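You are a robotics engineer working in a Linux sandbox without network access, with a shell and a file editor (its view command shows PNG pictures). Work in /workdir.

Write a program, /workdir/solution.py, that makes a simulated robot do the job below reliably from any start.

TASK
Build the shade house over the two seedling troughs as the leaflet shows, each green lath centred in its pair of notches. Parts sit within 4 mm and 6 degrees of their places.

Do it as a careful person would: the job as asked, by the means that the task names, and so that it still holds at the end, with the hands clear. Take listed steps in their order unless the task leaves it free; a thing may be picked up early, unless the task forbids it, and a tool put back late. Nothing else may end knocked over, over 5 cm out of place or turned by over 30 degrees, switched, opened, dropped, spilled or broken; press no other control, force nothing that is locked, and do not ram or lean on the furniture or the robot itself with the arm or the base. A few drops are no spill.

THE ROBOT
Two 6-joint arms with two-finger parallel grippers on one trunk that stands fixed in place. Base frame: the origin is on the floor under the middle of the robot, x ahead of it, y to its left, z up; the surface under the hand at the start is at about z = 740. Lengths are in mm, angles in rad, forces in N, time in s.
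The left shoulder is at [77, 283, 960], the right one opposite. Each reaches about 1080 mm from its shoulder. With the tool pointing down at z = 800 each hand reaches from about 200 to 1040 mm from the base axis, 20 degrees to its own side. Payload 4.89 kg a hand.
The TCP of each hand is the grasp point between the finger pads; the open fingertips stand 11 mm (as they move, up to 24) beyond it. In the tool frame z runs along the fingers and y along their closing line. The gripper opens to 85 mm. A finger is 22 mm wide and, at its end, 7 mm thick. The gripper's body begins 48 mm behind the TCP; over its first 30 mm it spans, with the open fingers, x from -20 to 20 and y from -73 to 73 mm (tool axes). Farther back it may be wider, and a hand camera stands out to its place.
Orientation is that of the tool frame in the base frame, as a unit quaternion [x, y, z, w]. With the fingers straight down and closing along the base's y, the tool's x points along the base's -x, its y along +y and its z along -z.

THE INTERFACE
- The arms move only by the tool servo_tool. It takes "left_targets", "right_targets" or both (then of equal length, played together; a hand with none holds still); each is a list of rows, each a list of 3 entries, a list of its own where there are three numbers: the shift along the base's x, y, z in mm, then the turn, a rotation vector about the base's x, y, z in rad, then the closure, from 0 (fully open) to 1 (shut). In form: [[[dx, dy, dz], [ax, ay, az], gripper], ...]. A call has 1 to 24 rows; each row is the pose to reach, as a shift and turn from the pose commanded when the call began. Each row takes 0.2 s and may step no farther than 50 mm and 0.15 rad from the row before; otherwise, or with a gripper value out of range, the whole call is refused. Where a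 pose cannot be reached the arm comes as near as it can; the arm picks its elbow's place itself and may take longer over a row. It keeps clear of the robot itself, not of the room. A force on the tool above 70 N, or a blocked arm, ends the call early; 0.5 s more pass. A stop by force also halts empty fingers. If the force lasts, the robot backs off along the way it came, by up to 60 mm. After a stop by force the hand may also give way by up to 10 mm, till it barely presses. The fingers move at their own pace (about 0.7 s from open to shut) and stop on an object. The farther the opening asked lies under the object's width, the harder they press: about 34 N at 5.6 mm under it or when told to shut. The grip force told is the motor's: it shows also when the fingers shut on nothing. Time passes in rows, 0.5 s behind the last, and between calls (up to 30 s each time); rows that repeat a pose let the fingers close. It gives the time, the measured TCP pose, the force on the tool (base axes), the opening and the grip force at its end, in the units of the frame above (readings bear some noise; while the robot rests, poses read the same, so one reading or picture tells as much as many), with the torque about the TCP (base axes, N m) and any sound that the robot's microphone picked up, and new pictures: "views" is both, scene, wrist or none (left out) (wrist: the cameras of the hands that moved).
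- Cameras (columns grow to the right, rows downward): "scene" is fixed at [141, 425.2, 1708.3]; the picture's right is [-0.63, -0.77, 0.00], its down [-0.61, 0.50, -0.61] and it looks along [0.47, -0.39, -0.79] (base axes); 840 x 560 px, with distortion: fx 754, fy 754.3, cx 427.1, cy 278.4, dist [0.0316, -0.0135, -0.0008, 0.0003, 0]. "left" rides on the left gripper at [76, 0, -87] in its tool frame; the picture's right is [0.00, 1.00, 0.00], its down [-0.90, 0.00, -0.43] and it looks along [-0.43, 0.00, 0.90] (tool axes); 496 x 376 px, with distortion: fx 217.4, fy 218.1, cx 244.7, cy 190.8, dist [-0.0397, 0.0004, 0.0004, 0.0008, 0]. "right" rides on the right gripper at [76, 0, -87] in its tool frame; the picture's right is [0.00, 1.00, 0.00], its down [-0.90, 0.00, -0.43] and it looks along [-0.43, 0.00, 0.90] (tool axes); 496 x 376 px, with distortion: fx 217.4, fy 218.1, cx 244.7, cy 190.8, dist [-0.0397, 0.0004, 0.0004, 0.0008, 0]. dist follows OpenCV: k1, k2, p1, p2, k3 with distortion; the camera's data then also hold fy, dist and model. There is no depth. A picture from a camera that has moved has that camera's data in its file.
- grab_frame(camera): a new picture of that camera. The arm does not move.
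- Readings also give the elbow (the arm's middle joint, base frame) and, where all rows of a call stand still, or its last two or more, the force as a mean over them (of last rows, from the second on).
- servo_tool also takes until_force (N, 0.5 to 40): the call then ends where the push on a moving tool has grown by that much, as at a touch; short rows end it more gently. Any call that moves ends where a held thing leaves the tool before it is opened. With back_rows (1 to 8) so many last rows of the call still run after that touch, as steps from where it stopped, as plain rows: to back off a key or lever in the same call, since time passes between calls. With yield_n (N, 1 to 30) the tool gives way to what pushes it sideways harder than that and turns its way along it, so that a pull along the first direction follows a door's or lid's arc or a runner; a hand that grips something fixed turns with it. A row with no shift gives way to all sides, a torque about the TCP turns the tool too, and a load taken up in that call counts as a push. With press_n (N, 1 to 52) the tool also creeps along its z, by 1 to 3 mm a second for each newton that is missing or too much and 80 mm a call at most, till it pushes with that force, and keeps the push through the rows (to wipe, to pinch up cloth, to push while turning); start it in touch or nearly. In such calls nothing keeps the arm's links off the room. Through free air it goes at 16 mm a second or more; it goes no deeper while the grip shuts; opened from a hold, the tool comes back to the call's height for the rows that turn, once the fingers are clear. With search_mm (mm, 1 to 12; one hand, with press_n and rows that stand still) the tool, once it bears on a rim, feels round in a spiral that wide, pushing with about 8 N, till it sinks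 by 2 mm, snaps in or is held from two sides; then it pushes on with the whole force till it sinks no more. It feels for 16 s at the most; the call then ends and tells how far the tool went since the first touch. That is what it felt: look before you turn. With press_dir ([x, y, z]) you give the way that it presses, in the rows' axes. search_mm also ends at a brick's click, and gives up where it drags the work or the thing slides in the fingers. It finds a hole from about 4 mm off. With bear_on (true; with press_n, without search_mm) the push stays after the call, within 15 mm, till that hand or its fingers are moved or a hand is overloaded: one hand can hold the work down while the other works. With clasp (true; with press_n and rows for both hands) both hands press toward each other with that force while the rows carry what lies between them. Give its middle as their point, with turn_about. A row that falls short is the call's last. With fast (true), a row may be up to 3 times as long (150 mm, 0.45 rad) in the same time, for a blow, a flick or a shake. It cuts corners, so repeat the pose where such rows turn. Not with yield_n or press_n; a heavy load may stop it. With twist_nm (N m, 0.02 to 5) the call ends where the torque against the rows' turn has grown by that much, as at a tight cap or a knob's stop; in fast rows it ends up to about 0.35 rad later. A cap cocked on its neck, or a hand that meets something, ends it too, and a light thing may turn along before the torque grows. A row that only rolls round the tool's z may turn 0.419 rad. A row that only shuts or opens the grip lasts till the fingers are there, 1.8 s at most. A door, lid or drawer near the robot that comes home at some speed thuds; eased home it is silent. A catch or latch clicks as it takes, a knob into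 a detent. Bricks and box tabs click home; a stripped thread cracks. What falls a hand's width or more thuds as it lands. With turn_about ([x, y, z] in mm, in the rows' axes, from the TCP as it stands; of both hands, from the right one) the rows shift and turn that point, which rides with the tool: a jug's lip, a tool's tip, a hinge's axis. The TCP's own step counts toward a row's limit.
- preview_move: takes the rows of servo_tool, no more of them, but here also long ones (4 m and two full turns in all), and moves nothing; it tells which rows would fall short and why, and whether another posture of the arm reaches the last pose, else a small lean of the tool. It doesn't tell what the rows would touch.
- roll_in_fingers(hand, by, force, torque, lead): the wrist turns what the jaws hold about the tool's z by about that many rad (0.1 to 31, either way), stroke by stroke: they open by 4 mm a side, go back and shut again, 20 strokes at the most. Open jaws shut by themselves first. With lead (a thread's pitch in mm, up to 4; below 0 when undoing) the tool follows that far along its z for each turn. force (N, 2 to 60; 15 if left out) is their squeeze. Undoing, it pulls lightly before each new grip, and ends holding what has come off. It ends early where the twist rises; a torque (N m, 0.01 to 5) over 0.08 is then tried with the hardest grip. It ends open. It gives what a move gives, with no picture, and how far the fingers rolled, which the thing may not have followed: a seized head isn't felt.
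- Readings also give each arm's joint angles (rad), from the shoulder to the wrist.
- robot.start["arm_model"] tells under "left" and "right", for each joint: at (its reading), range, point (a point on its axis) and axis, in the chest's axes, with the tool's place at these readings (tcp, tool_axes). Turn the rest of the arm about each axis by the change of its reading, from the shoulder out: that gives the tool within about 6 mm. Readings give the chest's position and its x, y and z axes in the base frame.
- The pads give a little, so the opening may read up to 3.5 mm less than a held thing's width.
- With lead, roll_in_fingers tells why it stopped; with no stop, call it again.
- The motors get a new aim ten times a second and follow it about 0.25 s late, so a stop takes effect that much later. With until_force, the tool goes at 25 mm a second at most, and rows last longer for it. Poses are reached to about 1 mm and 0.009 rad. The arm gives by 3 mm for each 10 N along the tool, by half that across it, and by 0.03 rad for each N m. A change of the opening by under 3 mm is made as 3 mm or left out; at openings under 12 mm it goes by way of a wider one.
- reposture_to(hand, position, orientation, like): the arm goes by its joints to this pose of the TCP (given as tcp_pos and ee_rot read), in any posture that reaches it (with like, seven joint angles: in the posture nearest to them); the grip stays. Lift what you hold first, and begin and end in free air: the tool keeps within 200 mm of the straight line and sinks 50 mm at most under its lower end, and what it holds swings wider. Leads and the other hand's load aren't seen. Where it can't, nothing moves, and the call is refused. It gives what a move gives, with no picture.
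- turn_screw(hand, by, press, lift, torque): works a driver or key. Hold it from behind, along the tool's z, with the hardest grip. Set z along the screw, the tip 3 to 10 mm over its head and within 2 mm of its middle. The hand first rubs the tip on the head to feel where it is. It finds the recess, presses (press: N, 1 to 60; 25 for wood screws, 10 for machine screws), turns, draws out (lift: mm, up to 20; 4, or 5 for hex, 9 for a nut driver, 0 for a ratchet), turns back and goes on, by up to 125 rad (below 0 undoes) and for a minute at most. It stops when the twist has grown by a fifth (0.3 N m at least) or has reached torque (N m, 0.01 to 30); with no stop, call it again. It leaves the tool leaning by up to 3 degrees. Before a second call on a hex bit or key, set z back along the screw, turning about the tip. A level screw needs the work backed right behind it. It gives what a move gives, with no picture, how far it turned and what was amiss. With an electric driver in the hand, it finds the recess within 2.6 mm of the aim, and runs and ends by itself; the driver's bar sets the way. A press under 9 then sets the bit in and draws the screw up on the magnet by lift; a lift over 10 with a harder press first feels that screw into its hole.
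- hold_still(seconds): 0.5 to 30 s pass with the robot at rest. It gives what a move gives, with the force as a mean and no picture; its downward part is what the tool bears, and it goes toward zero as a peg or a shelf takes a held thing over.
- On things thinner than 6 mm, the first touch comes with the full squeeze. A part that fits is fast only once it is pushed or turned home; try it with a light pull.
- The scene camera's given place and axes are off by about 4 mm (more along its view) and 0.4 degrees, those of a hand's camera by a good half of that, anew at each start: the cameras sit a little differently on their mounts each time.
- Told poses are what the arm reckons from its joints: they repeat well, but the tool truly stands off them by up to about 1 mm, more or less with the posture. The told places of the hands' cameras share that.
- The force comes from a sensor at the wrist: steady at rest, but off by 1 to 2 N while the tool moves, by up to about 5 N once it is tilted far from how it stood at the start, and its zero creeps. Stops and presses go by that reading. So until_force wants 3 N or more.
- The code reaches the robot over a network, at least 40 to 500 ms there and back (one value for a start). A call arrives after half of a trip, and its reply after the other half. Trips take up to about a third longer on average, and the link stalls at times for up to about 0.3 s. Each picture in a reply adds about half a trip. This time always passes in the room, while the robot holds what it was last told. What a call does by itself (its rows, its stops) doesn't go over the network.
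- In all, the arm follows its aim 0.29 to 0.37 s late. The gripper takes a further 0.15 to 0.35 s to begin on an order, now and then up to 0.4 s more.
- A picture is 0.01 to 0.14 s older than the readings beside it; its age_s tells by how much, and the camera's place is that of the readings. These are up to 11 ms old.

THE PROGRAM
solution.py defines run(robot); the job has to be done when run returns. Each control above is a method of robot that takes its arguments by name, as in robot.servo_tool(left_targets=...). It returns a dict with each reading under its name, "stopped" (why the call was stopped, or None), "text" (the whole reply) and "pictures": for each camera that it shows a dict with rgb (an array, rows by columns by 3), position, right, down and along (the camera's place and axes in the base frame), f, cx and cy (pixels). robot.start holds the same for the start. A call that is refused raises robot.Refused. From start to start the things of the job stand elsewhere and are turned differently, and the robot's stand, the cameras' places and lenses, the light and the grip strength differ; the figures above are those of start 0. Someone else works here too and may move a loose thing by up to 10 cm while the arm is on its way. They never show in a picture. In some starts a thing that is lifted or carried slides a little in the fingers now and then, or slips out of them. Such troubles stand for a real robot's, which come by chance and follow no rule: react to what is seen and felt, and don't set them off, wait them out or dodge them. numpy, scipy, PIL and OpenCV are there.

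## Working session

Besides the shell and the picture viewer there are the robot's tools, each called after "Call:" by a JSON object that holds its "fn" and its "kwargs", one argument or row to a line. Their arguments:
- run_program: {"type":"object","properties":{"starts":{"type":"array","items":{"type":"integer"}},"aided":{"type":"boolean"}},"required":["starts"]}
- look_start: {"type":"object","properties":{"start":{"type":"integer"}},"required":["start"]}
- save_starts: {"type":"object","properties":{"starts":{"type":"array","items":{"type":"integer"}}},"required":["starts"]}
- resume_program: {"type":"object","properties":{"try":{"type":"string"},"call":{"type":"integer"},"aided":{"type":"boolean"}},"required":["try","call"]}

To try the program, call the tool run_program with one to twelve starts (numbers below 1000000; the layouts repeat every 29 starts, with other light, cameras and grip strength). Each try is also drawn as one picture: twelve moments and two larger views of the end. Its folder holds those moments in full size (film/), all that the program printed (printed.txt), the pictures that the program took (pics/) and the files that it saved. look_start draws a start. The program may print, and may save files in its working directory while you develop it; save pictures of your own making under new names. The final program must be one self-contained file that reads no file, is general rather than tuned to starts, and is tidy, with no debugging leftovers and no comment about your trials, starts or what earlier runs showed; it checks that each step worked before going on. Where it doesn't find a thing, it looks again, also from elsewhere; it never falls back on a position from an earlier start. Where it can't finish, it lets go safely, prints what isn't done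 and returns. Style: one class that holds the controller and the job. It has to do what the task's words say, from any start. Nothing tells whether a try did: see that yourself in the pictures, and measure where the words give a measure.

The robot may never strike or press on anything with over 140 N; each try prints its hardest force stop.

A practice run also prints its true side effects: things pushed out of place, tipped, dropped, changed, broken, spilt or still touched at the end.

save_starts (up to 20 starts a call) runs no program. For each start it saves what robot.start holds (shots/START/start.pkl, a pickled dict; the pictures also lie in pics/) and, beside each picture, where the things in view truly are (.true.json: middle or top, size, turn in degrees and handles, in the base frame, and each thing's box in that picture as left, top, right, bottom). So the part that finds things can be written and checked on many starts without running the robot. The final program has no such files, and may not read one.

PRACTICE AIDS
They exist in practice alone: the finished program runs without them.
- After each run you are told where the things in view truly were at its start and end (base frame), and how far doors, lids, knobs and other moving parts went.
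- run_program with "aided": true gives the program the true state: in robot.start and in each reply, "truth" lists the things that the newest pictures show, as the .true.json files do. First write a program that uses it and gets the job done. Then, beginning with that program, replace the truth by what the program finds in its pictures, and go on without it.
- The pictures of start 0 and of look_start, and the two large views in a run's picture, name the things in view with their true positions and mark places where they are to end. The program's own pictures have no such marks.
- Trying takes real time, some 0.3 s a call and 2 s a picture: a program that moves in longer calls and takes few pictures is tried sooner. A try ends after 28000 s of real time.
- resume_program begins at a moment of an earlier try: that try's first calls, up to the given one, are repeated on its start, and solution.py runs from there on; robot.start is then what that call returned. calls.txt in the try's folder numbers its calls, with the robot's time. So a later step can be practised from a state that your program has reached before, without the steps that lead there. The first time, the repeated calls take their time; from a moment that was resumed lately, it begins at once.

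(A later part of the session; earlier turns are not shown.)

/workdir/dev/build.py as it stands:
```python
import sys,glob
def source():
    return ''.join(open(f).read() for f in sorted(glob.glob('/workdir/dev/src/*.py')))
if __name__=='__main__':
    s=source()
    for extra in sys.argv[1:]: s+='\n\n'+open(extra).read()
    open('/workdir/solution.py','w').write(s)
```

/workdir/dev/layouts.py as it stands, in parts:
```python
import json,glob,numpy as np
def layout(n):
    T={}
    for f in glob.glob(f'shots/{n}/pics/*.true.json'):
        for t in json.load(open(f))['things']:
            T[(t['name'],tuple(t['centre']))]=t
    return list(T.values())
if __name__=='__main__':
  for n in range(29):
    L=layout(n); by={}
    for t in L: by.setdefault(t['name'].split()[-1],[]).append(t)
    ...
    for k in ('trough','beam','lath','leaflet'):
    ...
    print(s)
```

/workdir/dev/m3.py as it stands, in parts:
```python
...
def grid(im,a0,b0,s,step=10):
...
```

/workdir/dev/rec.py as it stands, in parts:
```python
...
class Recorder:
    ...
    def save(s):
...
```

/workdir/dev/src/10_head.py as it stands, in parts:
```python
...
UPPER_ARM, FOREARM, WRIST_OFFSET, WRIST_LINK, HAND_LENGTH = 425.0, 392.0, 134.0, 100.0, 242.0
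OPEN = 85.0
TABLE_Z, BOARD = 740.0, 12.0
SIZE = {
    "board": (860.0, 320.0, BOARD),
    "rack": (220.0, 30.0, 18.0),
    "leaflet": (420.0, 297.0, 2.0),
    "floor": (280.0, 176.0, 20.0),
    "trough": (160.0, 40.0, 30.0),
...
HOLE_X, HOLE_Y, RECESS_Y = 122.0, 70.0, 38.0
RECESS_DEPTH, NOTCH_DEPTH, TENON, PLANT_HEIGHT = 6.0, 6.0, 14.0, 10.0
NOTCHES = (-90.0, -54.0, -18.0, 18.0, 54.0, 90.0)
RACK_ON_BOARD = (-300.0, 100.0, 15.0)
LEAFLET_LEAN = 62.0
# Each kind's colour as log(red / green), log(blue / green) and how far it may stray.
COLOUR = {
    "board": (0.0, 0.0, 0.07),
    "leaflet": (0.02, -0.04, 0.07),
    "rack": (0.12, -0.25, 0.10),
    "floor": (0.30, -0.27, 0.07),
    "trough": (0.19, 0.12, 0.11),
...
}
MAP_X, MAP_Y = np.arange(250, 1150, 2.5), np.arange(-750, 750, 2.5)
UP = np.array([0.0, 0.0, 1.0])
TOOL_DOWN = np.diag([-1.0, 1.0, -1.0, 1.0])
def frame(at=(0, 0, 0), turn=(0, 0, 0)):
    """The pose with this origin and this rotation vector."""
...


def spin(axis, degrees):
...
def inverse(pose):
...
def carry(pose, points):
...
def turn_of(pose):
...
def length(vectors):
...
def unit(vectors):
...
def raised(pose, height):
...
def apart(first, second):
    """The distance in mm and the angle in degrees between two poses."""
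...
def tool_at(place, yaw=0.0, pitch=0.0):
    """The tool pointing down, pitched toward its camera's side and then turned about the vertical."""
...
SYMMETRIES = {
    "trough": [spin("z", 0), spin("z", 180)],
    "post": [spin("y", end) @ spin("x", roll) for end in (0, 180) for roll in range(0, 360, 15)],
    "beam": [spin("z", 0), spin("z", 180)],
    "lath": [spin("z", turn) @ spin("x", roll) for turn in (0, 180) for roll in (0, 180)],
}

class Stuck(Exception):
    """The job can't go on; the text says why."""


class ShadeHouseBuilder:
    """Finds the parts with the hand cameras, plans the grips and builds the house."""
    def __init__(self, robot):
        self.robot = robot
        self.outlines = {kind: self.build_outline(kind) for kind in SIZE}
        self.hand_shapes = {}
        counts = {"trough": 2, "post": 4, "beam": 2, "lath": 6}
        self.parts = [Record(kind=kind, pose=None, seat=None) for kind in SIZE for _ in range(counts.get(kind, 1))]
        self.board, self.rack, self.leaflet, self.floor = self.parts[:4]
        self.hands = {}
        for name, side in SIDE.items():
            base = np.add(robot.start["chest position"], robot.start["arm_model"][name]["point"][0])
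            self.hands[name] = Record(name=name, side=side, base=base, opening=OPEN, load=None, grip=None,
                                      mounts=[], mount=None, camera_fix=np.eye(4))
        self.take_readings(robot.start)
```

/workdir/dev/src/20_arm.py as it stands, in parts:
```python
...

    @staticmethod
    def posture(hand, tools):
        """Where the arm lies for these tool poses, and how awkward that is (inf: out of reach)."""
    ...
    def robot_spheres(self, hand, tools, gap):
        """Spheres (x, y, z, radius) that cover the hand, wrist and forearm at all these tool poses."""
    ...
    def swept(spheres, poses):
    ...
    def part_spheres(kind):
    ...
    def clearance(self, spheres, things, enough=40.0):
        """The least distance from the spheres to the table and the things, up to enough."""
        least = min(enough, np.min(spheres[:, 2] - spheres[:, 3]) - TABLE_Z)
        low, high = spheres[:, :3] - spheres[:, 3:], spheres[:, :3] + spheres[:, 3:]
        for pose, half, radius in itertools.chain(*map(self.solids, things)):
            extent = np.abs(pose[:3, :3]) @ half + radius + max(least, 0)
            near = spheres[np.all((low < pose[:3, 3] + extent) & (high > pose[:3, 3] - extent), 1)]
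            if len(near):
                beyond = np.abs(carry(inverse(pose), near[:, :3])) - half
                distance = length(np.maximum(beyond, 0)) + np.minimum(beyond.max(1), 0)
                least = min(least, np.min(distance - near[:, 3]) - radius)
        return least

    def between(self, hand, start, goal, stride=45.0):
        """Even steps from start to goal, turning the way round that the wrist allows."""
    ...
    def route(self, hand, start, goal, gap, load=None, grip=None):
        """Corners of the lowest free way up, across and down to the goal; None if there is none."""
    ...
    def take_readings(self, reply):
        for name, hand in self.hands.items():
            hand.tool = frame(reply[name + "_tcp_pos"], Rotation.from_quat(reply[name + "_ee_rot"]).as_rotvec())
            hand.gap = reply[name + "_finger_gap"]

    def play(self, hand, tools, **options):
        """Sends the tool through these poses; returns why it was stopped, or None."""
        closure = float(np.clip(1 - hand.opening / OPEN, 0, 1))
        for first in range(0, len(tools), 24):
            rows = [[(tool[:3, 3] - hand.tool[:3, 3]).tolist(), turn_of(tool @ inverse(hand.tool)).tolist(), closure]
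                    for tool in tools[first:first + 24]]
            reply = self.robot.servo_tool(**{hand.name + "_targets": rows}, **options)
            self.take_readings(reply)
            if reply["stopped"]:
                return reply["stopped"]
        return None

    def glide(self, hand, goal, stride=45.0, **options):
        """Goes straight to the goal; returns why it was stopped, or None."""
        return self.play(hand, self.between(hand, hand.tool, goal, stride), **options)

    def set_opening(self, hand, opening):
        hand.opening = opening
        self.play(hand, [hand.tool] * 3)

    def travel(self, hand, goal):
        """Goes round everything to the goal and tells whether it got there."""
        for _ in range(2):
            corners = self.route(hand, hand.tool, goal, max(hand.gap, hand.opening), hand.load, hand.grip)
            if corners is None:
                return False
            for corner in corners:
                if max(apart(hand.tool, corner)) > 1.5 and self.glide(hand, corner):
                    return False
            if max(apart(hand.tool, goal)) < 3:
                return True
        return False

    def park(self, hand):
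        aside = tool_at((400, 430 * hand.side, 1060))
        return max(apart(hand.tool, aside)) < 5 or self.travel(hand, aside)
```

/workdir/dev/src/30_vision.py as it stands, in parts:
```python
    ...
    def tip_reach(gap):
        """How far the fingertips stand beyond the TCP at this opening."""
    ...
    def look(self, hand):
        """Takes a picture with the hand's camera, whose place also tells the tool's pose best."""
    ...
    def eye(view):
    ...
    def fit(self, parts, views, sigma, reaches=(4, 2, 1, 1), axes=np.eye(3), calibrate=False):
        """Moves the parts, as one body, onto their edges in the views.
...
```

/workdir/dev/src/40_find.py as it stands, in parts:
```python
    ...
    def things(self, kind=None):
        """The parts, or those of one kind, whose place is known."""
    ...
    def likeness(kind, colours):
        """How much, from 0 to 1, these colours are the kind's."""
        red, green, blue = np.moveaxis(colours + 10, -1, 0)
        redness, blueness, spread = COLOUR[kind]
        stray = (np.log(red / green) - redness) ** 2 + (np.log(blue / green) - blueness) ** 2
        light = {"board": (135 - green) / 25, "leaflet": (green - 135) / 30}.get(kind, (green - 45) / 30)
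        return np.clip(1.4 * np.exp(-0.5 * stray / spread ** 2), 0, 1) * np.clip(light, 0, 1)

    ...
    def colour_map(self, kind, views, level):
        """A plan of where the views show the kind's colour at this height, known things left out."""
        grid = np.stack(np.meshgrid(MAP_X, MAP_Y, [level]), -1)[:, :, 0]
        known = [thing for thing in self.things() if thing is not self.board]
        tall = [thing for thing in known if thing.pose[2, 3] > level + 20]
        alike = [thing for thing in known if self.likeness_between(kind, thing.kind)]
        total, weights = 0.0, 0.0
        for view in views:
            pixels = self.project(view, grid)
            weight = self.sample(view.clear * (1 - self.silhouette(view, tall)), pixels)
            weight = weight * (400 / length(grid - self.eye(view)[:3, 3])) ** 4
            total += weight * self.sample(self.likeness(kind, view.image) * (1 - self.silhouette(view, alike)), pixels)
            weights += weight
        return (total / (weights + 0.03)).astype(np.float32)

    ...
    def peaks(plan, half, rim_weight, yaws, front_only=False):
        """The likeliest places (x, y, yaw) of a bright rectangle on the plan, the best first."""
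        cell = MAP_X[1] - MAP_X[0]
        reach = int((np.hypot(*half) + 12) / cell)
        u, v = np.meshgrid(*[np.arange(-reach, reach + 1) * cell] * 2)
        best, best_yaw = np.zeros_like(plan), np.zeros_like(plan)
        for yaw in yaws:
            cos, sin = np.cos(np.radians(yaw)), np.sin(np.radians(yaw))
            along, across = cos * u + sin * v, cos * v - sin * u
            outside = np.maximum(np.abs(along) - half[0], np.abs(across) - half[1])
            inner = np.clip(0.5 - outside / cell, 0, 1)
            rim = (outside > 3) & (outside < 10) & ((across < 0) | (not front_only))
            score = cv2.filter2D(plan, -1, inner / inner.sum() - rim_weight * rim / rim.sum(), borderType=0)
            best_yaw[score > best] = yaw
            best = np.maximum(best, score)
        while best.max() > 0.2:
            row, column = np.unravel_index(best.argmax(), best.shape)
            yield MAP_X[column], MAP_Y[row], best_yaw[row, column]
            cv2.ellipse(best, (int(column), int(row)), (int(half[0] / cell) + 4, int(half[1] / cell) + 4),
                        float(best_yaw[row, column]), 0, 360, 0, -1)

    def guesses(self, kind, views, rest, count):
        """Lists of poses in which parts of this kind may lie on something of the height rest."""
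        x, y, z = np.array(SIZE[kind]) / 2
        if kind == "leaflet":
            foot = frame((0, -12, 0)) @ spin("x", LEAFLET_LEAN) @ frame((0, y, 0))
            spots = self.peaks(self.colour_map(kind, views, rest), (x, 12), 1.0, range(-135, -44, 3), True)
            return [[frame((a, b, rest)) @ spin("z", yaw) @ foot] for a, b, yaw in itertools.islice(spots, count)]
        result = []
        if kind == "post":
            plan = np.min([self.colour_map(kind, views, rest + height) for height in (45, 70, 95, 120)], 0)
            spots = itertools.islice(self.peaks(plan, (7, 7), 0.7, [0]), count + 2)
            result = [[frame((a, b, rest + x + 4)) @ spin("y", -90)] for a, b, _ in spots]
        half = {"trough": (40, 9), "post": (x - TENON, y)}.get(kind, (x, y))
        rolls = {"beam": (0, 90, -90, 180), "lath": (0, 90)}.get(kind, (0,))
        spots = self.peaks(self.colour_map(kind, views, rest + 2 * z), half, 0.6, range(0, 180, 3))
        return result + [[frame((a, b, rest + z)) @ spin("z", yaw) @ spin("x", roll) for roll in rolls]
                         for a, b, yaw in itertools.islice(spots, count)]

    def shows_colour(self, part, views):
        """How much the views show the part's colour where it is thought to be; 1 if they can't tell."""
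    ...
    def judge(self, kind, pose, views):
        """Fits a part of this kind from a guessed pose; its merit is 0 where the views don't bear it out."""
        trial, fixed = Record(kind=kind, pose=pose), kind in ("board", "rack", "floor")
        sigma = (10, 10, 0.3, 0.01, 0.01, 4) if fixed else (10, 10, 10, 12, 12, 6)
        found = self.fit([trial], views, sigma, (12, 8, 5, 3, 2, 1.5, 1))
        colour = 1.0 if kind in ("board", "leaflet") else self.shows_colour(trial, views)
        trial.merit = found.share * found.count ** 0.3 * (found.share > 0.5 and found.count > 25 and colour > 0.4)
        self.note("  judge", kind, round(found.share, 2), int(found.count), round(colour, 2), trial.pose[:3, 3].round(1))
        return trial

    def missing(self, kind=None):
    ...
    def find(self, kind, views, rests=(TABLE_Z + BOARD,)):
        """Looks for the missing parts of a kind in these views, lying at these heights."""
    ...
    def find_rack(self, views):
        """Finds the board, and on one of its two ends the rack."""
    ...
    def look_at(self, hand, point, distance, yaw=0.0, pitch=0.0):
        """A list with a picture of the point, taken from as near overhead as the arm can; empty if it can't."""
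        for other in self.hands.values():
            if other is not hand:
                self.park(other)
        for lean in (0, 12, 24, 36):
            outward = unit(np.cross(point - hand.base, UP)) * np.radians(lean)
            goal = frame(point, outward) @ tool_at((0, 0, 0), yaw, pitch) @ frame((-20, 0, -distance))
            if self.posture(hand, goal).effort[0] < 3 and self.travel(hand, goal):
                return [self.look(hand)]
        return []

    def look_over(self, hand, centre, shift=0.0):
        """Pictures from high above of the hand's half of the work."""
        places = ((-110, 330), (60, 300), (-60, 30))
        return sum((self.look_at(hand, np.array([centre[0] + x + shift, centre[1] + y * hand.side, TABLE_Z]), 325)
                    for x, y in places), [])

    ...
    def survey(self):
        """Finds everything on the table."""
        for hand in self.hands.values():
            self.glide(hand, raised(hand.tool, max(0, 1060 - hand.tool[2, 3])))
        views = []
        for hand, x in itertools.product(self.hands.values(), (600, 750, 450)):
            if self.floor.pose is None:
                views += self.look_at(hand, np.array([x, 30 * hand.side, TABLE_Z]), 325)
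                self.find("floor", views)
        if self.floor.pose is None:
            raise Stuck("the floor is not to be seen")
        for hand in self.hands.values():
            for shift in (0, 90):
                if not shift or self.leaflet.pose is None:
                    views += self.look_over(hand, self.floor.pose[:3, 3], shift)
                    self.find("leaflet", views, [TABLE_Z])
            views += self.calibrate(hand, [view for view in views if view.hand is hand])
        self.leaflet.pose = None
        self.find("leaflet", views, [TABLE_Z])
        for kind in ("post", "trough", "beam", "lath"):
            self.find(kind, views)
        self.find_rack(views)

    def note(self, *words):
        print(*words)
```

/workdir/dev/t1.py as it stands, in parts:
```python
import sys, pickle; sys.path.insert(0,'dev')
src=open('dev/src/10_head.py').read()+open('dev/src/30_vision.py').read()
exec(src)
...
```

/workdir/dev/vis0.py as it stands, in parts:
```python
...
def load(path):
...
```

View /workdir/v/a.png

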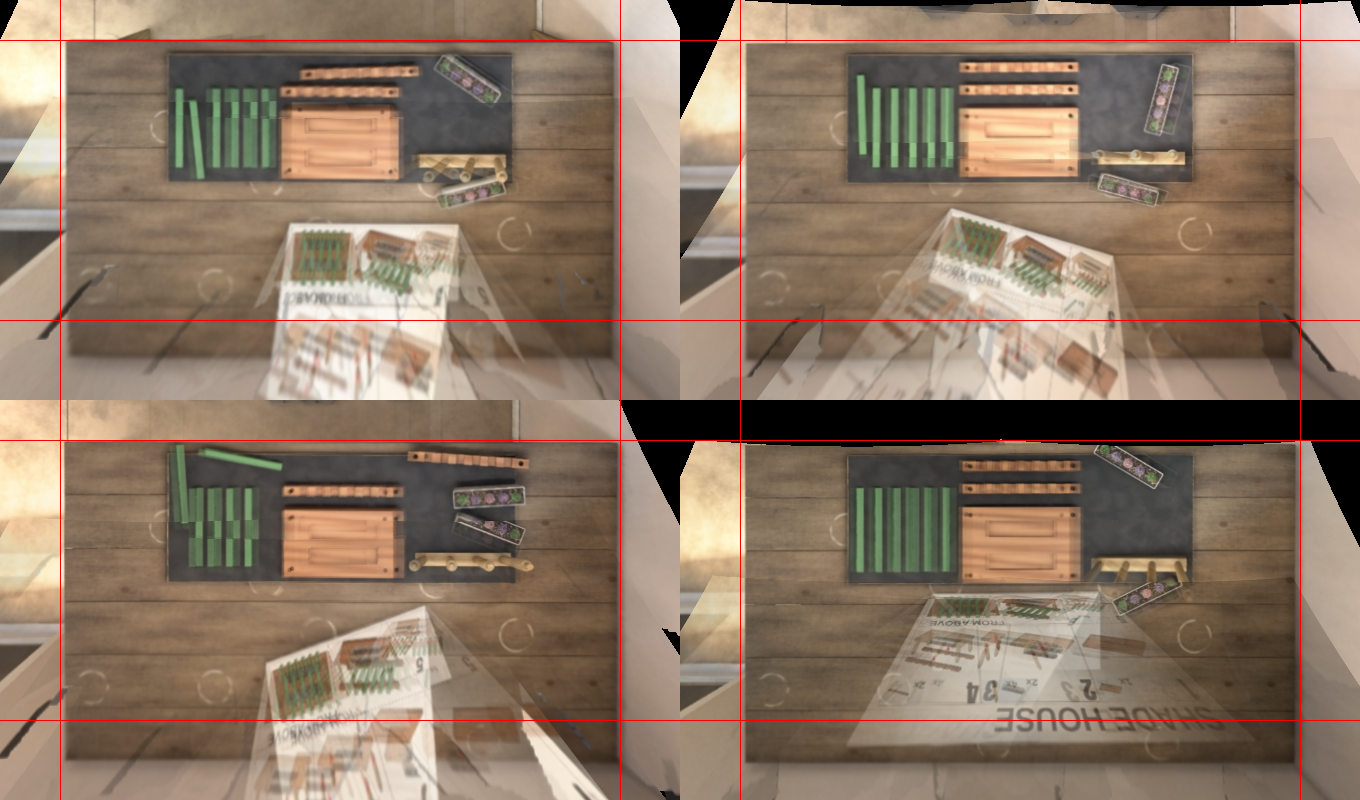

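```bash
cd /workdir; python - <<'EOF'
def edit(p,pairs):
    p='/workdir/dev/src/'+p; s=open(p).read()
    for a,b in pairs:
        assert a in s,(p,a); s=s.replace(a,b)
    open(p,'w').write(s)
edit('10_head.py',[
('MAP_X, MAP_Y = np.arange(250, 1150, 2.5), np.arange(-750, 750, 2.5)\n','''# The table top about the middle of the work; walls stand behind it and beside it.
TABLE_X, TABLE_Y, CELL = (-270.0, 430.0), (-680.0, 680.0), 2.5
'''),
('LEAFLET_LEAN = 62.0\n','RACK_HOLES = (-90.0, -30.0, 30.0, 90.0)\nLEAFLET_LEAN = 62.0\n'),
('''        self.hands = {}
''','''        self.middle = np.array([650.0, 0.0, TABLE_Z])
        self.seats = []
        self.bumps = 0
        self.hands = {}
'''),
])
edit('20_arm.py',[
('''        """The least distance from the spheres to the table and the things, up to enough."""
        least = min(enough, np.min(spheres[:, 2] - spheres[:, 3]) - TABLE_Z)
        low, high = spheres[:, :3] - spheres[:, 3:], spheres[:, :3] + spheres[:, 3:]
''','''        """The least distance from the spheres to the table, the walls and the things, up to enough."""
        low, high = spheres[:, :3] - spheres[:, 3:], spheres[:, :3] + spheres[:, 3:]
        least = min(enough, *(low.min(0) - self.middle)[1:] - (TABLE_Y[0], 0),
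                    *(TABLE_X[1], TABLE_Y[1]) - (high.max(0) - self.middle)[:2])
'''),
('''            hand.gap = reply[name + "_finger_gap"]
''','''            hand.gap = reply[name + "_finger_gap"]
            if hand.load is not None:
                hand.load.pose = hand.tool @ inverse(hand.grip)
'''),
])
s=open('/workdir/dev/src/20_arm.py').read()
a=s.index('    def play(')
s=s[:a]+'''    def play(self, hand, tools, **options):
        """Sends the tool through these poses and tells whether it was stopped on the way."""
        closure = float(np.clip(1 - hand.opening / OPEN, 0, 1))
        for first in range(0, len(tools), 24):
            rows = [[(tool[:3, 3] - hand.tool[:3, 3]).tolist(), turn_of(tool @ inverse(hand.tool)).tolist(), closure]
                    for tool in tools[first:first + 24]]
            reply = self.robot.servo_tool(**{hand.name + "_targets": rows}, **options)
            self.take_readings(reply)
            if reply["stopped"] and "force on the tool changed" not in reply["stopped"]:
                self.note("STOP", reply["stopped"])
            self.check_load(hand)
            if reply["stopped"]:
                return True
        return False

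    def check_load(self, hand):
        """Notices when the fingers have lost what they held."""
        if hand.load is not None and hand.gap < hand.width - 5:
            part, hand.load = hand.load, None
            self.lose(part)
            raise Setback(f"a {part.kind} slipped out of the fingers")

    def glide(self, hand, goal, stride=45.0):
        """Goes straight to the goal through free air, and back again if it meets something."""
        start = hand.tool
        if self.play(hand, self.between(hand, start, goal, stride)):
            self.bumps += 1
            self.play(hand, self.between(hand, hand.tool, start, 20.0))
            raise (Stuck if self.bumps > 3 else Setback)("the arm was stopped on its way")

    def feel(self, hand, goal, force, stride=2.5):
        """Creeps to the goal and tells whether the tool touched something first."""
        return self.play(hand, self.between(hand, hand.tool, goal, stride), until_force=force)

    def set_opening(self, hand, opening):
        if opening != hand.opening:
            hand.opening = opening
            self.play(hand, [hand.tool] * 3)

    def travel(self, hand, goal):
        """Goes round everything to the goal and tells whether it got there."""
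        for other in self.hands.values():
            if other is not hand and not other.parked:
                self.park(other)
        hand.parked = False
        return self.follow_route(hand, goal)

    def follow_route(self, hand, goal):
        for _ in range(2):
            corners = self.route(hand, hand.tool, goal, max(hand.gap, hand.opening), hand.load, hand.grip)
            if corners is None:
                return False
            for corner in corners:
                if max(apart(hand.tool, corner)) > (1.5 if corner is goal else 6):
                    self.glide(hand, corner)
            if max(apart(hand.tool, goal)) < 3:
                return True
        return False

    def park(self, hand):
        """Takes the hand up and aside, out of the other arm's way."""
        aside = tool_at((400, 400 * hand.side, 1060))
        if not self.follow_route(hand, aside):
            self.glide(hand, raised(hand.tool, max(40, 1040 - hand.tool[2, 3])), 15.0)
            self.follow_route(hand, aside)
        hand.parked = True

'''
open('/workdir/dev/src/20_arm.py','w').write(s)
edit('10_head.py',[('load=None, grip=None,\n','load=None, grip=None,\n                                      width=0.0, parked=False,'),
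('''class Stuck(Exception):''','''class Setback(Exception):
    """A step went wrong in a way that another attempt may mend; the text says how."""


class Stuck(Exception):''')])
edit('40_find.py',[
('''        red, green, blue = np.moveaxis(colours + 10, -1, 0)
        redness, blueness, spread = COLOUR[kind]
        stray = (np.log(red / green) - redness) ** 2 + (np.log(blue / green) - blueness) ** 2
''','''        red, green, blue = np.moveaxis(colours + 10, -1, 0)
        redness, blueness, spread = COLOUR[kind]
        too_red, overexposed = np.log(red / green) - redness, red > 257
        stray = np.where(overexposed, np.maximum(too_red, 0), too_red) ** 2 + (np.log(blue / green) - blueness) ** 2
'''),
('np.stack(np.meshgrid(MAP_X, MAP_Y, [level]), -1)[:, :, 0]','np.stack(np.meshgrid(np.arange(*TABLE_X, CELL), np.arange(*TABLE_Y, CELL), [level - TABLE_Z]), -1)\n        grid = grid[:, :, 0] + self.middle'),
('''    @staticmethod
    def peaks(plan,''','''    def peaks(self, plan,'''),
('''        cell = MAP_X[1] - MAP_X[0]
''',''),('/ cell','/ CELL'),('* cell','* CELL'),
('yield MAP_X[column], MAP_Y[row], best_yaw[row, column]','yield *self.middle[:2] + (TABLE_X[0] + column * CELL, TABLE_Y[0] + row * CELL), best_yaw[row, column]'),
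('''        if kind == "post":
            plan = np.min([self.colour_map(kind, views, rest + height) for height in (45, 70, 95, 120)], 0)
            spots = itertools.islice(self.peaks(plan, (7, 7), 0.7, [0]), count + 2)
            result = [[frame((a, b, rest + x + 4)) @ spin("y", -90)] for a, b, _ in spots]
''','''        if kind == "post" and self.rack.pose is not None:
            result = [[self.rack.pose @ frame((along, 0, SIZE["rack"][2] / 2 - TENON + x)) @ spin("y", -90)] for along in RACK_HOLES]
            result += [[self.seat_pose(seat)] for seat in self.seats if seat.kind == kind and seat.part is None]
'''),
('(10, 10, 0.3, 0.01, 0.01, 4) if fixed','(10, 10, 4, 0.01, 0.01, 4) if fixed'),
('''        colour = 1.0 if kind in ("board", "leaflet") else self.shows_colour(trial, views)
        trial.merit = found.share * found.count ** 0.3 * (found.share > 0.5 and found.count > 25 and colour > 0.4)
''','''        colour = 1.0 if kind in ("board", "leaflet") else self.shows_colour(trial, views)
        share, count = (0.8, 100) if kind == "floor" else (0.55, 30)
        trial.merit = found.share * found.count ** 0.3 * (found.share > share and found.count > count and colour > 0.25)
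'''),
('''        for other in self.hands.values():
            if other is not hand:
                self.park(other)
        for lean''','''        for lean'''),
('''            raise Stuck("the floor is not to be seen")
''','''            raise Stuck("the floor is not to be seen")
        self.middle[:2] = self.floor.pose[:2, 3]
'''),
('self.look_over(hand, self.floor.pose[:3, 3], shift)','self.look_over(hand, shift)'),
('def look_over(self, hand, centre, shift=0.0):','def look_over(self, hand, shift=0.0):'),
('np.array([centre[0] + x + shift, centre[1] + y * hand.side, TABLE_Z])','self.middle + (x + shift, y * hand.side, 0)'),
('''        for kind in ("post", "trough", "beam", "lath"):
            self.find(kind, views)
        self.find_rack(views)
''','''        self.find_rack(views)
        for kind in ("post", "trough", "beam", "lath"):
            self.find(kind, views)

    def lose(self, part):
        """Forgets where a part is, but not where it last was."""
        part.last_place, part.pose = part.pose[:3, 3], None
        if part.seat is not None:
            part.seat.part = part.seat = None

    def search(self, hand):
        """Looks for the missing parts round where they last were, then all over the table."""
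        self.set_opening(hand, max(hand.opening, 30.0))
        rests = [TABLE_Z + BOARD + height for height in (0, 25, 60, 100, 145)]
        for part in self.missing():
            views = []
            for step in range(3):
                if part.pose is not None:
                    break
                if step < 2:
                    centre = np.append(part.last_place[:2], TABLE_Z + 30)
                    near = self.hands["left" if centre[1] > self.middle[1] else "right"]
                    near = hand if abs(centre[1]) < 150 else near
                    for shift in (((-40, -70), (-40, 70)), ((80, 90), (80, -90), (-130, 0)))[step]:
                        views += self.look_at(near, centre + (*shift, 0), 250)
                else:
                    views += sum((self.look_over(other) for other in self.hands.values()), [])
                self.check_things(views)
                if part.kind in ("board", "rack"):
                    self.find_rack(views)
                else:
                    self.find(part.kind, views, [TABLE_Z] if part is self.leaflet else rests)
            if part.pose is None:
                raise Stuck(f"a {part.kind} is not to be found")

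    def house(self):
        return [self.floor] + [seat.part for seat in self.seats if seat.part is not None]

    def check_things(self, views):
        """Follows the house and the loose parts in these views, and loses those that are gone."""
        self.fit(self.house(), views, (1.5, 1.5, 0.5, 0.01, 0.01, 0.3), (4, 2, 1, 1))
        held = [hand.load for hand in self.hands.values()]
        for part in self.things():
            if part.kind in SYMMETRIES and not any(part is load for load in held):
                before = part.pose
                found = self.fit([part], views, (2, 2, 0.2, 0.1, 0.1, 1), (5, 3, 1.5, 1))
                if found.visible > 15:
                    colour = self.shows_colour(part, views)
                    if found.share < 0.5 or colour < 0.5:
                        self.note("  doubt", part.kind, before[:3, 3].round(), round(found.share, 2), int(found.visible), round(colour, 2))
                    if found.share < 0.25 or colour < 0.2:
                        self.lose(part)
                        continue
                if part.seat is not None or found.visible < 15 or found.share < 0.5:
                    part.pose = before
'''),
])
edit('10_head.py',[('Record(kind=kind, pose=None, seat=None) for kind in SIZE for _ in range(counts.get(kind, 1))]','Record(kind=kind, pose=None, seat=None, last_place=(650.0, 0.0))\n                      for kind in SIZE for _ in range(counts.get(kind, 1))]'),
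('        self.hand_shapes = {}\n','        self.hand_shapes, self.grip_tables = {}, {}\n')])
EOF
cat > dev/src/50_plan.py <<'EOF'
    # ---------------------------------------------------------------- planning

    def lay_out_seats(self):
        """Lists the places to fill in the leaflet's order; within a step, the far ones first."""
        places = {"trough": [(0, y) for y in (-RECESS_Y, RECESS_Y)],
                  "post": [(x, y) for x in (-HOLE_X, HOLE_X) for y in (-HOLE_Y, HOLE_Y)],
                  "beam": [(0, y) for y in (-HOLE_Y, HOLE_Y)],
                  "lath": [(x, 0) for x in NOTCHES]}
        for kind, spots in places.items():
            toward = self.floor.pose[:2, :2].T @ (1, 0.2 if kind == "lath" else -0.2)
            self.seats += [Record(kind=kind, at=at, part=None) for at in sorted(spots, key=lambda at: -toward @ at)]

    def seat_pose(self, seat):
        """Where the seat's part belongs, on the floor as it was last seen."""
        top, height = SIZE["floor"][2] / 2, SIZE[seat.kind][2] / 2
        shoulder = top + SIZE["post"][0] - 2 * TENON
        z, turn = {"trough": (top - RECESS_DEPTH + height, np.eye(4)),
                   "post": ((top + shoulder) / 2, spin("y", -90)),
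                   "beam": (shoulder + height, np.eye(4)),
                   "lath": (shoulder + SIZE["beam"][2] - NOTCH_DEPTH + height, spin("z", 90))}[seat.kind]
        return self.floor.pose @ frame((*seat.at, z)) @ turn

    @staticmethod
    def lies_on(part):
        """The turn about its length, in degrees, that takes the part's z to its face that is up."""
        if part.kind == "post":
            return 0
        return int(90 * round(np.arctan2(-part.pose[2, 1], part.pose[2, 2]) / (np.pi / 2)))

    def grips(self, kind, side_up):
        """Ways to grip a part: the tool's pose in the part's frame as it closes and once it holds."""
        if (kind, side_up) in self.grip_tables:
            return self.grip_tables[kind, side_up]
        reach, width, height = SIZE[kind][0] / 2, *(SIZE[kind][:0:-1] if side_up % 180 else SIZE[kind][1:])
        if kind == "post":
            shapes = [(along, lean, 0, sink, extra) for along in (20, 30) for lean in (90, 80, 70, 60, 50, 40)
                      for sink, extra in ((12 * np.cos(np.radians(lean)), 0), (7 - 11 * np.sin(np.radians(lean)), 1))]
        else:
            heights = [height - 7] if side_up else {"trough": (9, 14), "beam": (2.5, 7), "lath": (2, 4.5)}[kind]
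            shapes = [(along, lean, roll, height / 2 - tip - 11 * abs(np.sin(np.radians(lean))),
                       (along / 45) ** 2 + (roll / 8) ** 2 + shallow)
                      for along in np.arange(-0.8, 0.81, 0.08) * reach for lean in (0, -10, 10, -20, 20, -30, 30)
                      for roll in (0, -12, 12, -24, 24) for shallow, tip in enumerate(heights)]
        table = []
        for (along, lean, roll, sink, cost), flip in itertools.product(shapes, (0, 180)):
            hold = frame((along, 0, -sink)) @ tool_at((0, 0, 0)) @ spin("y", lean) @ spin("z", flip)
            hold = hold @ frame((0, 0, -self.tip_reach(width)))
            marks = [(-reach, 0, 0)] if kind == "post" else [(end * min(reach, HOLE_X + 10), 0, height / 2) for end in (-1, 1)]
            sight = carry(inverse(hold), np.array(marks)) - CAMERA
            bearing = np.degrees(np.arctan2(-sight[:, 0], sight[:, 2]))
            unseen = np.min(np.maximum(np.maximum(-5 - bearing, bearing - 28), 0))
            table.append(Record(take=spin("x", side_up + roll) @ hold, hold=spin("x", side_up) @ hold, width=width,
                                cost=cost + min(unseen / 2.5, 5)))
        return self.grip_tables.setdefault((kind, side_up), table)

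    @staticmethod
    def backed_off(tool, distance):
        """The tool drawn up along its finger pads."""
        return frame(distance * unit(UP - tool[2, 1] * tool[:3, 1])) @ tool

    def crowding(self, hand, tool, gap, things):
        """How unpleasantly near to things the open hand comes on its way down to this pose (inf: it touches)."""
        if self.clearance(self.robot_spheres(hand, [tool], gap), things, 2.0) < 0.7:
            return np.inf
        way = [self.backed_off(tool, distance) for distance in (5, 15, 30, 45, HOVER)]
        room = self.clearance(self.robot_spheres(hand, way, gap), things, 6.5)
        return ((6.5 - room) / 2) ** 2 if room > 1.2 else np.inf

    def strain(self, hand, tools):
        """The cost, for the arm, of working at each of these tool poses."""
        flat = tools.reshape(-1, 4, 4)
        tilt = np.degrees(np.arccos(np.clip(-flat[:, 2, 2], -1, 1)))
        effort = np.maximum(*(self.posture(hand, raised(flat, height)).effort for height in (0, HOVER)))
        return np.where(tilt < 75, effort + (tilt / 18) ** 2, np.inf).reshape(tools.shape[:-2])

    def best_pose(self, hand, tools, strains, gaps, things):
        """The cost, index and opening of the best of these tool poses, its crowding counted."""
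        best = (np.inf, None, None)
        for index in np.argsort(strains):
            for gap, extra in gaps:
                if strains[index] + extra < best[0]:
                    best = min(best, (strains[index] + extra + self.crowding(hand, tools[index], gap, things), index, gap),
                               key=lambda choice: choice[0])
        return best

    def plan(self, parts, goals, goal_costs=0.0):
        """The easiest way to take one of the parts to one of the goal poses; None if there is none."""
        options = []
        for part, hand in itertools.product(parts, self.hands.values()):
            others = [thing for thing in self.things() if thing is not part]
            lifted = self.swept(self.part_spheres(part.kind), [raised(part.pose, height) for height in (18, 35, 50)])
            covered = 20.0 * (self.clearance(lifted, others, 0.0) < -2)
            grips = self.grips(part.kind, self.lies_on(part))
            turns = np.array(SYMMETRIES["post"] if part.kind == "post" else [np.eye(4)])
            takes = (part.pose @ turns) @ np.array([grip.take for grip in grips])[:, None]
            puts = np.array(goals) @ np.array([grip.hold for grip in grips])[:, None]
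            taking, putting = self.strain(hand, takes), self.strain(hand, puts) + goal_costs
            for n, grip in enumerate(grips):
                extra = grip.cost + covered + 0.3 * hand.parked
                options.append((extra + taking[n].min() + putting[n].min(), extra, part, hand, grip, turns, others,
                                takes[n], taking[n], puts[n], putting[n]))
        best = Record(cost=np.inf)
        options.sort(key=lambda option: option[0])
        for least, extra, part, hand, grip, turns, others, takes, taking, puts, putting in options[:2500]:
            if least >= best.cost:
                break
            gaps = ((grip.width + 11, 0.0), (grip.width + RELEASE, 2.0))
            take_cost, start, gap = self.best_pose(hand, takes, taking, gaps, others)
            if extra + take_cost + putting.min() >= best.cost:
                continue
            put_cost, end, _ = self.best_pose(hand, puts, putting, [(grip.width + RELEASE, 0.0)], others)
            if extra + take_cost + put_cost < best.cost:
                ends = (raised(takes[start], LIFT), raised(puts[end], LIFT))
                if self.route(hand, *ends, grip.width, part, grip.hold):
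                    best = Record(cost=extra + take_cost + put_cost, part=part, hand=hand, grip=grip, turn=turns[start],
                                  gap=gap, goal=goals[end])
        return best if best.cost < np.inf else None

    def free_spots(self, part):
        """Poses in which the part would lie flat and alone on the board, and what each costs."""
        others = [thing for thing in self.things() if thing is not part and thing is not self.board]
        (x, y, z), (board_x, board_y, board_z) = np.array(SIZE[part.kind]) / 2, np.array(SIZE["board"]) / 2
        spots = []
        for yaw, reach in ((0, (x, y + 30)), (90, (y + 30, x))):
            for a, b in itertools.product(np.linspace(reach[0] - board_x, board_x - reach[0], 21),
                                          np.linspace(reach[1] - board_y, board_y - reach[1], 7)):
                pose = self.board.pose @ frame((a, b, board_z + z)) @ spin("z", yaw)
                room = self.clearance(self.swept(self.part_spheres(part.kind), [raised(pose, 45 - z)]) * (1, 1, 0, 1)
                                      + (0, 0, pose[2, 3], 0), others, 60.0)
                spots.append((room, pose))
        spots = sorted(spots, key=lambda spot: length(spot[1][:3, 3] - self.middle) / 20 - spot[0])[:10]
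        return [pose for room, pose in spots if room > 8]

EOF
cat > dev/src/60_job.py <<'EOF'
    # --------------------------------------------------------------- handling

    def pick_up(self, plan):
        """Looks at the part from close by, takes it as planned and lifts it."""
        hand, part, grip = plan.hand, plan.part, plan.grip
        hand.opening, planned = plan.gap, part.pose
        if not self.travel(hand, self.backed_off(planned @ plan.turn @ grip.take, HOVER)):
            raise Setback(f"a {part.kind} is out of the arm's reach")
        self.check_things([self.look(hand)])
        if self.missing() or max(apart(part.pose, planned)) > 5:
            raise Setback("something has been moved")
        self.note("take", part.kind, hand.name, round(plan.cost, 1), part.pose[:3, 3].round(1), (part.pose - planned)[:3, 3].round(1), plan.gap)
        tool = part.pose @ plan.turn @ grip.take
        self.glide(hand, self.backed_off(tool, HOVER - 8))
        if self.feel(hand, tool, 8.0, 5.0):
            self.glide(hand, self.backed_off(tool, HOVER))
            self.lose(part)
            raise Setback(f"the fingers met something beside a {part.kind}")
        self.set_opening(hand, 0.0)
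        if abs(hand.gap - grip.width) > 4.5:
            self.set_opening(hand, max(plan.gap, hand.gap + RELEASE))
            self.glide(hand, self.backed_off(tool, HOVER))
            self.lose(part)
            raise Setback(f"the fingers did not close on a {part.kind}")
        if part.seat is not None:
            part.seat.part = part.seat = None
        hand.load, hand.width, hand.grip = part, grip.width, grip.hold @ inverse(tool) @ hand.tool
        self.glide(hand, raised(hand.tool, LIFT), 12.0)

    def measure_grip(self, hand, view):
        """Finds out from the hand's own picture how the part sits in the fingers."""
        part, axes = hand.load, hand.tool[:3, :3]
        expected, trials = hand.tool @ inverse(hand.grip), []
        roll = 3.0 if part.kind == "trough" else 0.3
        for shift, pitch in ((0, 0), (-9, 0), (9, 0), (0, -7), (0, 7), (-18, 0), (18, 0), (0, -15), (0, 15)):
            part.pose = hand.tool @ spin("y", pitch) @ inverse(hand.grip) @ frame((shift, 0, 0))
            found = self.fit([part], [view], (4, 0.5, 1.5, roll, 3, 0.5), (5, 3, 2, 1, 1), axes)
            trials.append((found.share * found.count ** 0.5 * (1.05 if not trials else 1), found.share, found.count, part.pose))
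        _, share, count, part.pose = max(trials, key=lambda trial: trial[0])
        change = inverse(hand.tool) @ part.pose @ inverse(expected) @ hand.tool
        self.note("  grip", round(share, 2), int(count), (axes.T @ (part.pose - expected)[:3, 3]).round(1), np.degrees(turn_of(change)).round(1))
        if share < 0.4 or count < 12:
            part.pose = expected
            return False
        hand.grip = inverse(part.pose) @ hand.tool
        return True

    @staticmethod
    def nearest_turn(kind, goal, pose):
        """The goal, turned as the part's shape allows so that it is nearest to this pose."""
        goal = min((goal @ turn for turn in SYMMETRIES[kind]), key=lambda turned: apart(turned, pose)[1])
        if kind == "post":
            goal = goal @ frame(turn=(turn_of(inverse(goal) @ pose)[0], 0, 0))
        return goal

    def let_go(self, hand):
        part, hand.load = hand.load, None
        self.set_opening(hand, hand.width + RELEASE)
        self.glide(hand, self.backed_off(hand.tool, HOVER), 15.0)
        return part

    def insert(self, hand, seat, goal):
        """Lines the held part up over its seat by sight and lowers it by touch; tells whether it went in."""
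        part, depth = hand.load, SEAT_DEPTH[seat.kind]
        if not self.travel(hand, raised(goal @ hand.grip, depth + 18)):
            return False
        for nudge in ((0, 0), (0, 0), (1.2, 0), (-1.2, 0), (0, 1.2), (0, -1.2)):
            for _ in range(3):
                view = self.look(hand)
                self.check_things([view])
                if self.floor.pose is None or not self.measure_grip(hand, view):
                    return False
                goal = self.nearest_turn(seat.kind, self.seat_pose(seat), part.pose)
                tool = frame((*nudge, 0)) @ goal @ hand.grip
                distance, angle = apart(raised(tool, hand.tool[2, 3] - tool[2, 3]), hand.tool)
                self.note("  off", (tool - hand.tool)[:3, 3].round(1), round(angle, 1))
                if distance < 4 and angle < 2:
                    break
                self.glide(hand, raised(tool, depth + 12))
            self.glide(hand, raised(tool, depth + 4))
            for force in (5.0, 10.0):
                touched = self.feel(hand, raised(tool, -5), force)
                short = hand.tool[2, 3] - tool[2, 3]
                self.note("  felt", touched, round(short, 1), (hand.tool - tool)[:2, 3].round(1))
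                if short < 1.5:
                    return True
            self.glide(hand, raised(tool, depth + 12), 10.0)
        return False

    def set_aside(self, hand):
        """Lays the held part down on a free spot, or else right below the hand."""
        part = hand.load
        others = [thing for thing in self.things() if thing is not part]
        turns = SYMMETRIES[part.kind]
        tools = np.array([spot @ turn @ hand.grip for spot in self.free_spots(part) for turn in turns]).reshape(-1, 4, 4)
        _, index, _ = self.best_pose(hand, tools, self.strain(hand, tools), [(hand.width + RELEASE, 0.0)], others)
        if index is not None:
            self.travel(hand, raised(tools[index], LIFT))
        self.feel(hand, raised(hand.tool, TABLE_Z - hand.tool[2, 3]), 5.0, 4.0)
        self.lose(self.let_go(hand))

    def move_aside(self, part):
        """Takes a part to a free spot; one that lies on its side is tipped toward its right way up."""
        side_up, goals, costs = self.lies_on(part), [], []
        rolls = {0: [0], 90: [-38], -90: [38]}.get(side_up, [-116, 116])
        for spot, turn, roll in itertools.product(self.free_spots(part), (0, 180), rolls):
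            pose = spot @ spin("z", turn) @ spin("x", roll)
            sunk = np.abs(pose[2, :3]) @ SIZE[part.kind] / 2 - SIZE[part.kind][2] / 2
            for height in (1, 4, 8, 14, 20) if roll else (0,):
                goals.append(raised(pose, sunk + height))
                costs.append(height / 3)
        plan = self.plan([part], goals, np.array(costs)) if goals else None
        if plan is None:
            raise Setback(f"there is no way to take a {part.kind}")
        self.pick_up(plan)
        hand = plan.hand
        if not self.travel(hand, raised(plan.goal @ hand.grip, LIFT)):
            raise Setback("a free spot is out of the arm's reach")
        self.feel(hand, plan.goal @ hand.grip, 5.0, 4.0)
        self.lose(self.let_go(hand))

    def misfit(self, part, seat):
        """How far, at worst, the part's ends are from their places, and by how many degrees it is turned."""
        goal = self.nearest_turn(seat.kind, self.seat_pose(seat), part.pose)
        ends = np.outer((-0.4, 0.4), (SIZE[part.kind][0], 0, 0))
        return length(carry(part.pose, ends) - carry(goal, ends)).max(), apart(part.pose, goal)[1]

    def fill(self, seat):
        """One attempt at getting a part into this seat."""
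        loose = [part for part in self.things(seat.kind) if part.seat is None]
        ready = [part for part in loose if self.lies_on(part) == 0]
        goals = [self.seat_pose(seat) @ turn for turn in SYMMETRIES[seat.kind][:24]]
        plan = self.plan(ready, goals)
        if plan is None:
            self.move_aside(min(loose, key=lambda part: self.lies_on(part) == 0))
            return
        hand = plan.hand
        self.pick_up(plan)
        if not self.insert(hand, seat, plan.goal):
            raise Setback(f"a {seat.kind} did not go into its place")
        part = self.let_go(hand)
        part.pose = self.nearest_turn(seat.kind, self.seat_pose(seat), part.pose)
        part.seat, seat.part = seat, part
        view = self.look(hand)
        self.check_things([view])
        if part.pose is not None:
            found = self.fit([part], [view], (2, 2, 0.3, 0.3, 0.3, 1), (5, 3, 1.5, 1))
            distance, angle = self.misfit(part, seat)
            self.note("  put", round(found.share, 2), int(found.count), round(distance, 1), round(angle, 1), part.pose[:3, 3].round(1))
            if distance > 3:
                self.lose(part)

    # ------------------------------------------------------------------ the job

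    def build(self):
        self.survey()
        self.lay_out_seats()
        hand, setbacks = self.hands["right"], 0
        for _ in range(60):
            try:
                for hand in self.hands.values():
                    if hand.load is not None:
                        self.set_aside(hand)
                hand = min(self.hands.values(), key=lambda hand: hand.parked)
                self.search(hand)
                empty = [seat for seat in self.seats if seat.part is None]
                if not empty:
                    return
                self.fill(empty[0])
            except Setback as setback:
                print("Trying again:", setback)
                setbacks += 1
                if setbacks > 15:
                    break
        raise Stuck("too many attempts have failed")

    def run(self):
        try:
            self.build()
        except (Stuck, Setback, self.robot.Refused) as reason:
            print("Stopping:", reason)
        for hand in self.hands.values():
            try:
                if hand.load is not None:
                    self.set_aside(hand)
                self.park(hand)
            except (Stuck, Setback, self.robot.Refused) as reason:
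                print(f"The {hand.name} hand could not be cleared:", reason)
        empty = [seat.kind for seat in self.seats if seat.part is None]
        if not self.seats:
            print("Not done: nothing has been built.")
        elif empty:
            print("Not done:", ", ".join(f"{empty.count(kind)} x {kind}" for kind in dict.fromkeys(empty)))
        else:
            print("The shade house is built.")


def run(robot):
    ShadeHouseBuilder(robot).run()
EOF
python - <<'EOF'
p='/workdir/dev/src/10_head.py'; s=open(p).read()
s=s.replace('OPEN = 85.0\n','CAMERA = (76.0, 0.0, -87.0)\nOPEN, RELEASE, HOVER, LIFT = 85.0, 5.5, 65.0, 30.0\n')
s=s.replace('NOTCHES = ','SEAT_DEPTH = {"trough": RECESS_DEPTH, "post": TENON, "beam": TENON, "lath": NOTCH_DEPTH}\nNOTCHES = ')
open(p,'w').write(s)
EOF
cat > dev/dev_run.py <<'EOF'
def run(robot):
    rec = Recorder(robot)
    b = ShadeHouseBuilder(rec)
    lines = []
    def note(*w):
        lines.append(f"[{len(rec.log)}] " + " ".join(str(x) for x in w))
    b.note = note
    import builtins
    real = builtins.print
    globals()['print'] = lambda *w: (note('PRINT', *w), real(*w))
    try:
        b.run()
    except Exception:
        note(traceback.format_exc()); real(traceback.format_exc()[-600:])
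    finally:
        rec.save(); open('notes.txt', 'w').write("\n".join(lines) + "\n")
EOF
cat > dev/sim.py <<'EOF'
"""Planner-only dry run on true layouts."""
from util import *
def world(n):
    b=ShadeHouseBuilder(Record(start=pickle.load(open(f'/workdir/shots/{n}/start.pkl','rb'))))
    L=layout(n); f=np.array([t for t in L if 'floor' in t['name']][0]['centre'])
    b.floor.pose=frame(f)@spin('z',90); b.middle[:2]=f[:2]; b.board.pose=frame(f+(-55,0,-16))@spin('z',-90); b.rack.pose=b.board.pose@frame(RACK_ON_BOARD)
    b.leaflet.pose=frame(f+(125,0,-22))@spin('z',-90)@spin('x',62)@frame((0,148.5,0))
    for t in L:
        k=t['name'].split()[-1]; c=np.array(t['centre'],float)
        if k not in SYMMETRIES: continue
        p=b.missing(k)[0]
        if k=='post': p.pose=frame(c)@spin('y',-90); continue
        P=frame(c)@spin('z',t['yaw']+90*(k=='lath'))
        if t['tilt']:
            opts=[P@spin('x',s*t['tilt']) for s in (1,-1)]; P=max(opts,key=lambda P:P[0,2]*(-1 if k=='beam' else 1))
        p.pose=P@frame((0,0,-5 if k=='trough' else 0))
    b.lay_out_seats(); return b
if __name__=='__main__':
  for n in map(int,sys.argv[1:]):
    b=world(n); out=[]; t0=time.time()
    for seat in b.seats:
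        loose=[p for p in b.things(seat.kind) if p.seat is None]; ready=[p for p in loose if b.lies_on(p)==0]
        goals=[b.seat_pose(seat)@t for t in SYMMETRIES[seat.kind][:24]]
        pl=b.plan(ready,goals)
        if pl is None:
            part=loose[0]; got=[]
            def stop(plan): got.append(plan); raise Stuck()
            b.pick_up=stop
            try: b.move_aside(part)
            except (Stuck,Setback): pass
            out.append(f"{seat.kind[0]}:ASIDE({b.lies_on(part)},{[(round(p.cost,1),p.hand.name,p.goal[:3,3].round()) for p in got]})")
        else:
            part=pl.part; T=pl.goal@pl.grip.hold; K=part.pose@pl.turn@pl.grip.take
            tl=lambda T: int(round(np.degrees(np.arccos(np.clip(-T[2,2],-1,1)))))
            out.append(f"{seat.kind[0]}{pl.hand.name[0].upper()}{pl.cost:.1f}"+(f"/{tl(K)},{tl(T)}" if tl(K) or tl(T) else '')+(f"@{pl.grip.hold[0,3]:.0f}" if seat.kind in('trough',) or n==0 else ''))
            for h in b.hands.values(): h.parked=h is not pl.hand
        part.pose=b.seat_pose(seat); part.seat=seat; seat.part=part
    print(n,f"{time.time()-t0:.0f}s",' '.join(out),flush=True)
EOF
python dev/sim.py 0 2 8 11 17
```

```text
0 2s tL0.3@-0 tL0.3@-0 pL1.1/10,10@44 pL0.0@44 pL0.4@44 pL0.0@44 bL1.8@-56 bL1.8@-56 lR0.7@-16 lR0.7@-16 lR0.5@-16 lR0.5@-16 lR0.5@-16 lR1.7/10,10@-4
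2 3s tL0.2@-0 tL0.2@-0 pL0.9/10,10 pL0.0 pL0.2 pL0.0 bL1.9 b:ASIDE(-90,[(np.float64(10.7), 'left', array([546., 164., 767.]))]) lL0.8 lR1.1 lR0.7 lR0.6 lR0.5 lR1.3
8 3s tL0.2@-0 tL0.4@13 pL0.1 pL0.0 pL0.1 pL0.0 bL1.9 bL1.9 lL0.6 lL1.1 lR1.2 lR1.0 lR1.4 lR8.2/27,10
11 3s tL0.8@19 tL3.2/4,0@6 pL4.6/20,20 pL0.6 pL1.0/10,10 pL0.0 bL4.0/10,10 bL1.8 lR1.8/10,10 lR1.0/10,10 lR0.9/10,10 lR0.6 lR0.5 lR2.5/10,10
17 5s tL0.3@-0 tL3.3@51 pL1.2/10,10 pL0.0 pL0.6 pL0.0 bL1.8 bL1.8 lR0.6 lR0.5 lR0.5 lR0.5 lR1.7/10,10 l:ASIDE(90,[(np.float64(11.5), 'right', array([494.,  47., 765.]))])
```

```bash
cd /workdir; python dev/build.py dev/rec.py dev/dev_run.py
```

```text
(no output)
```

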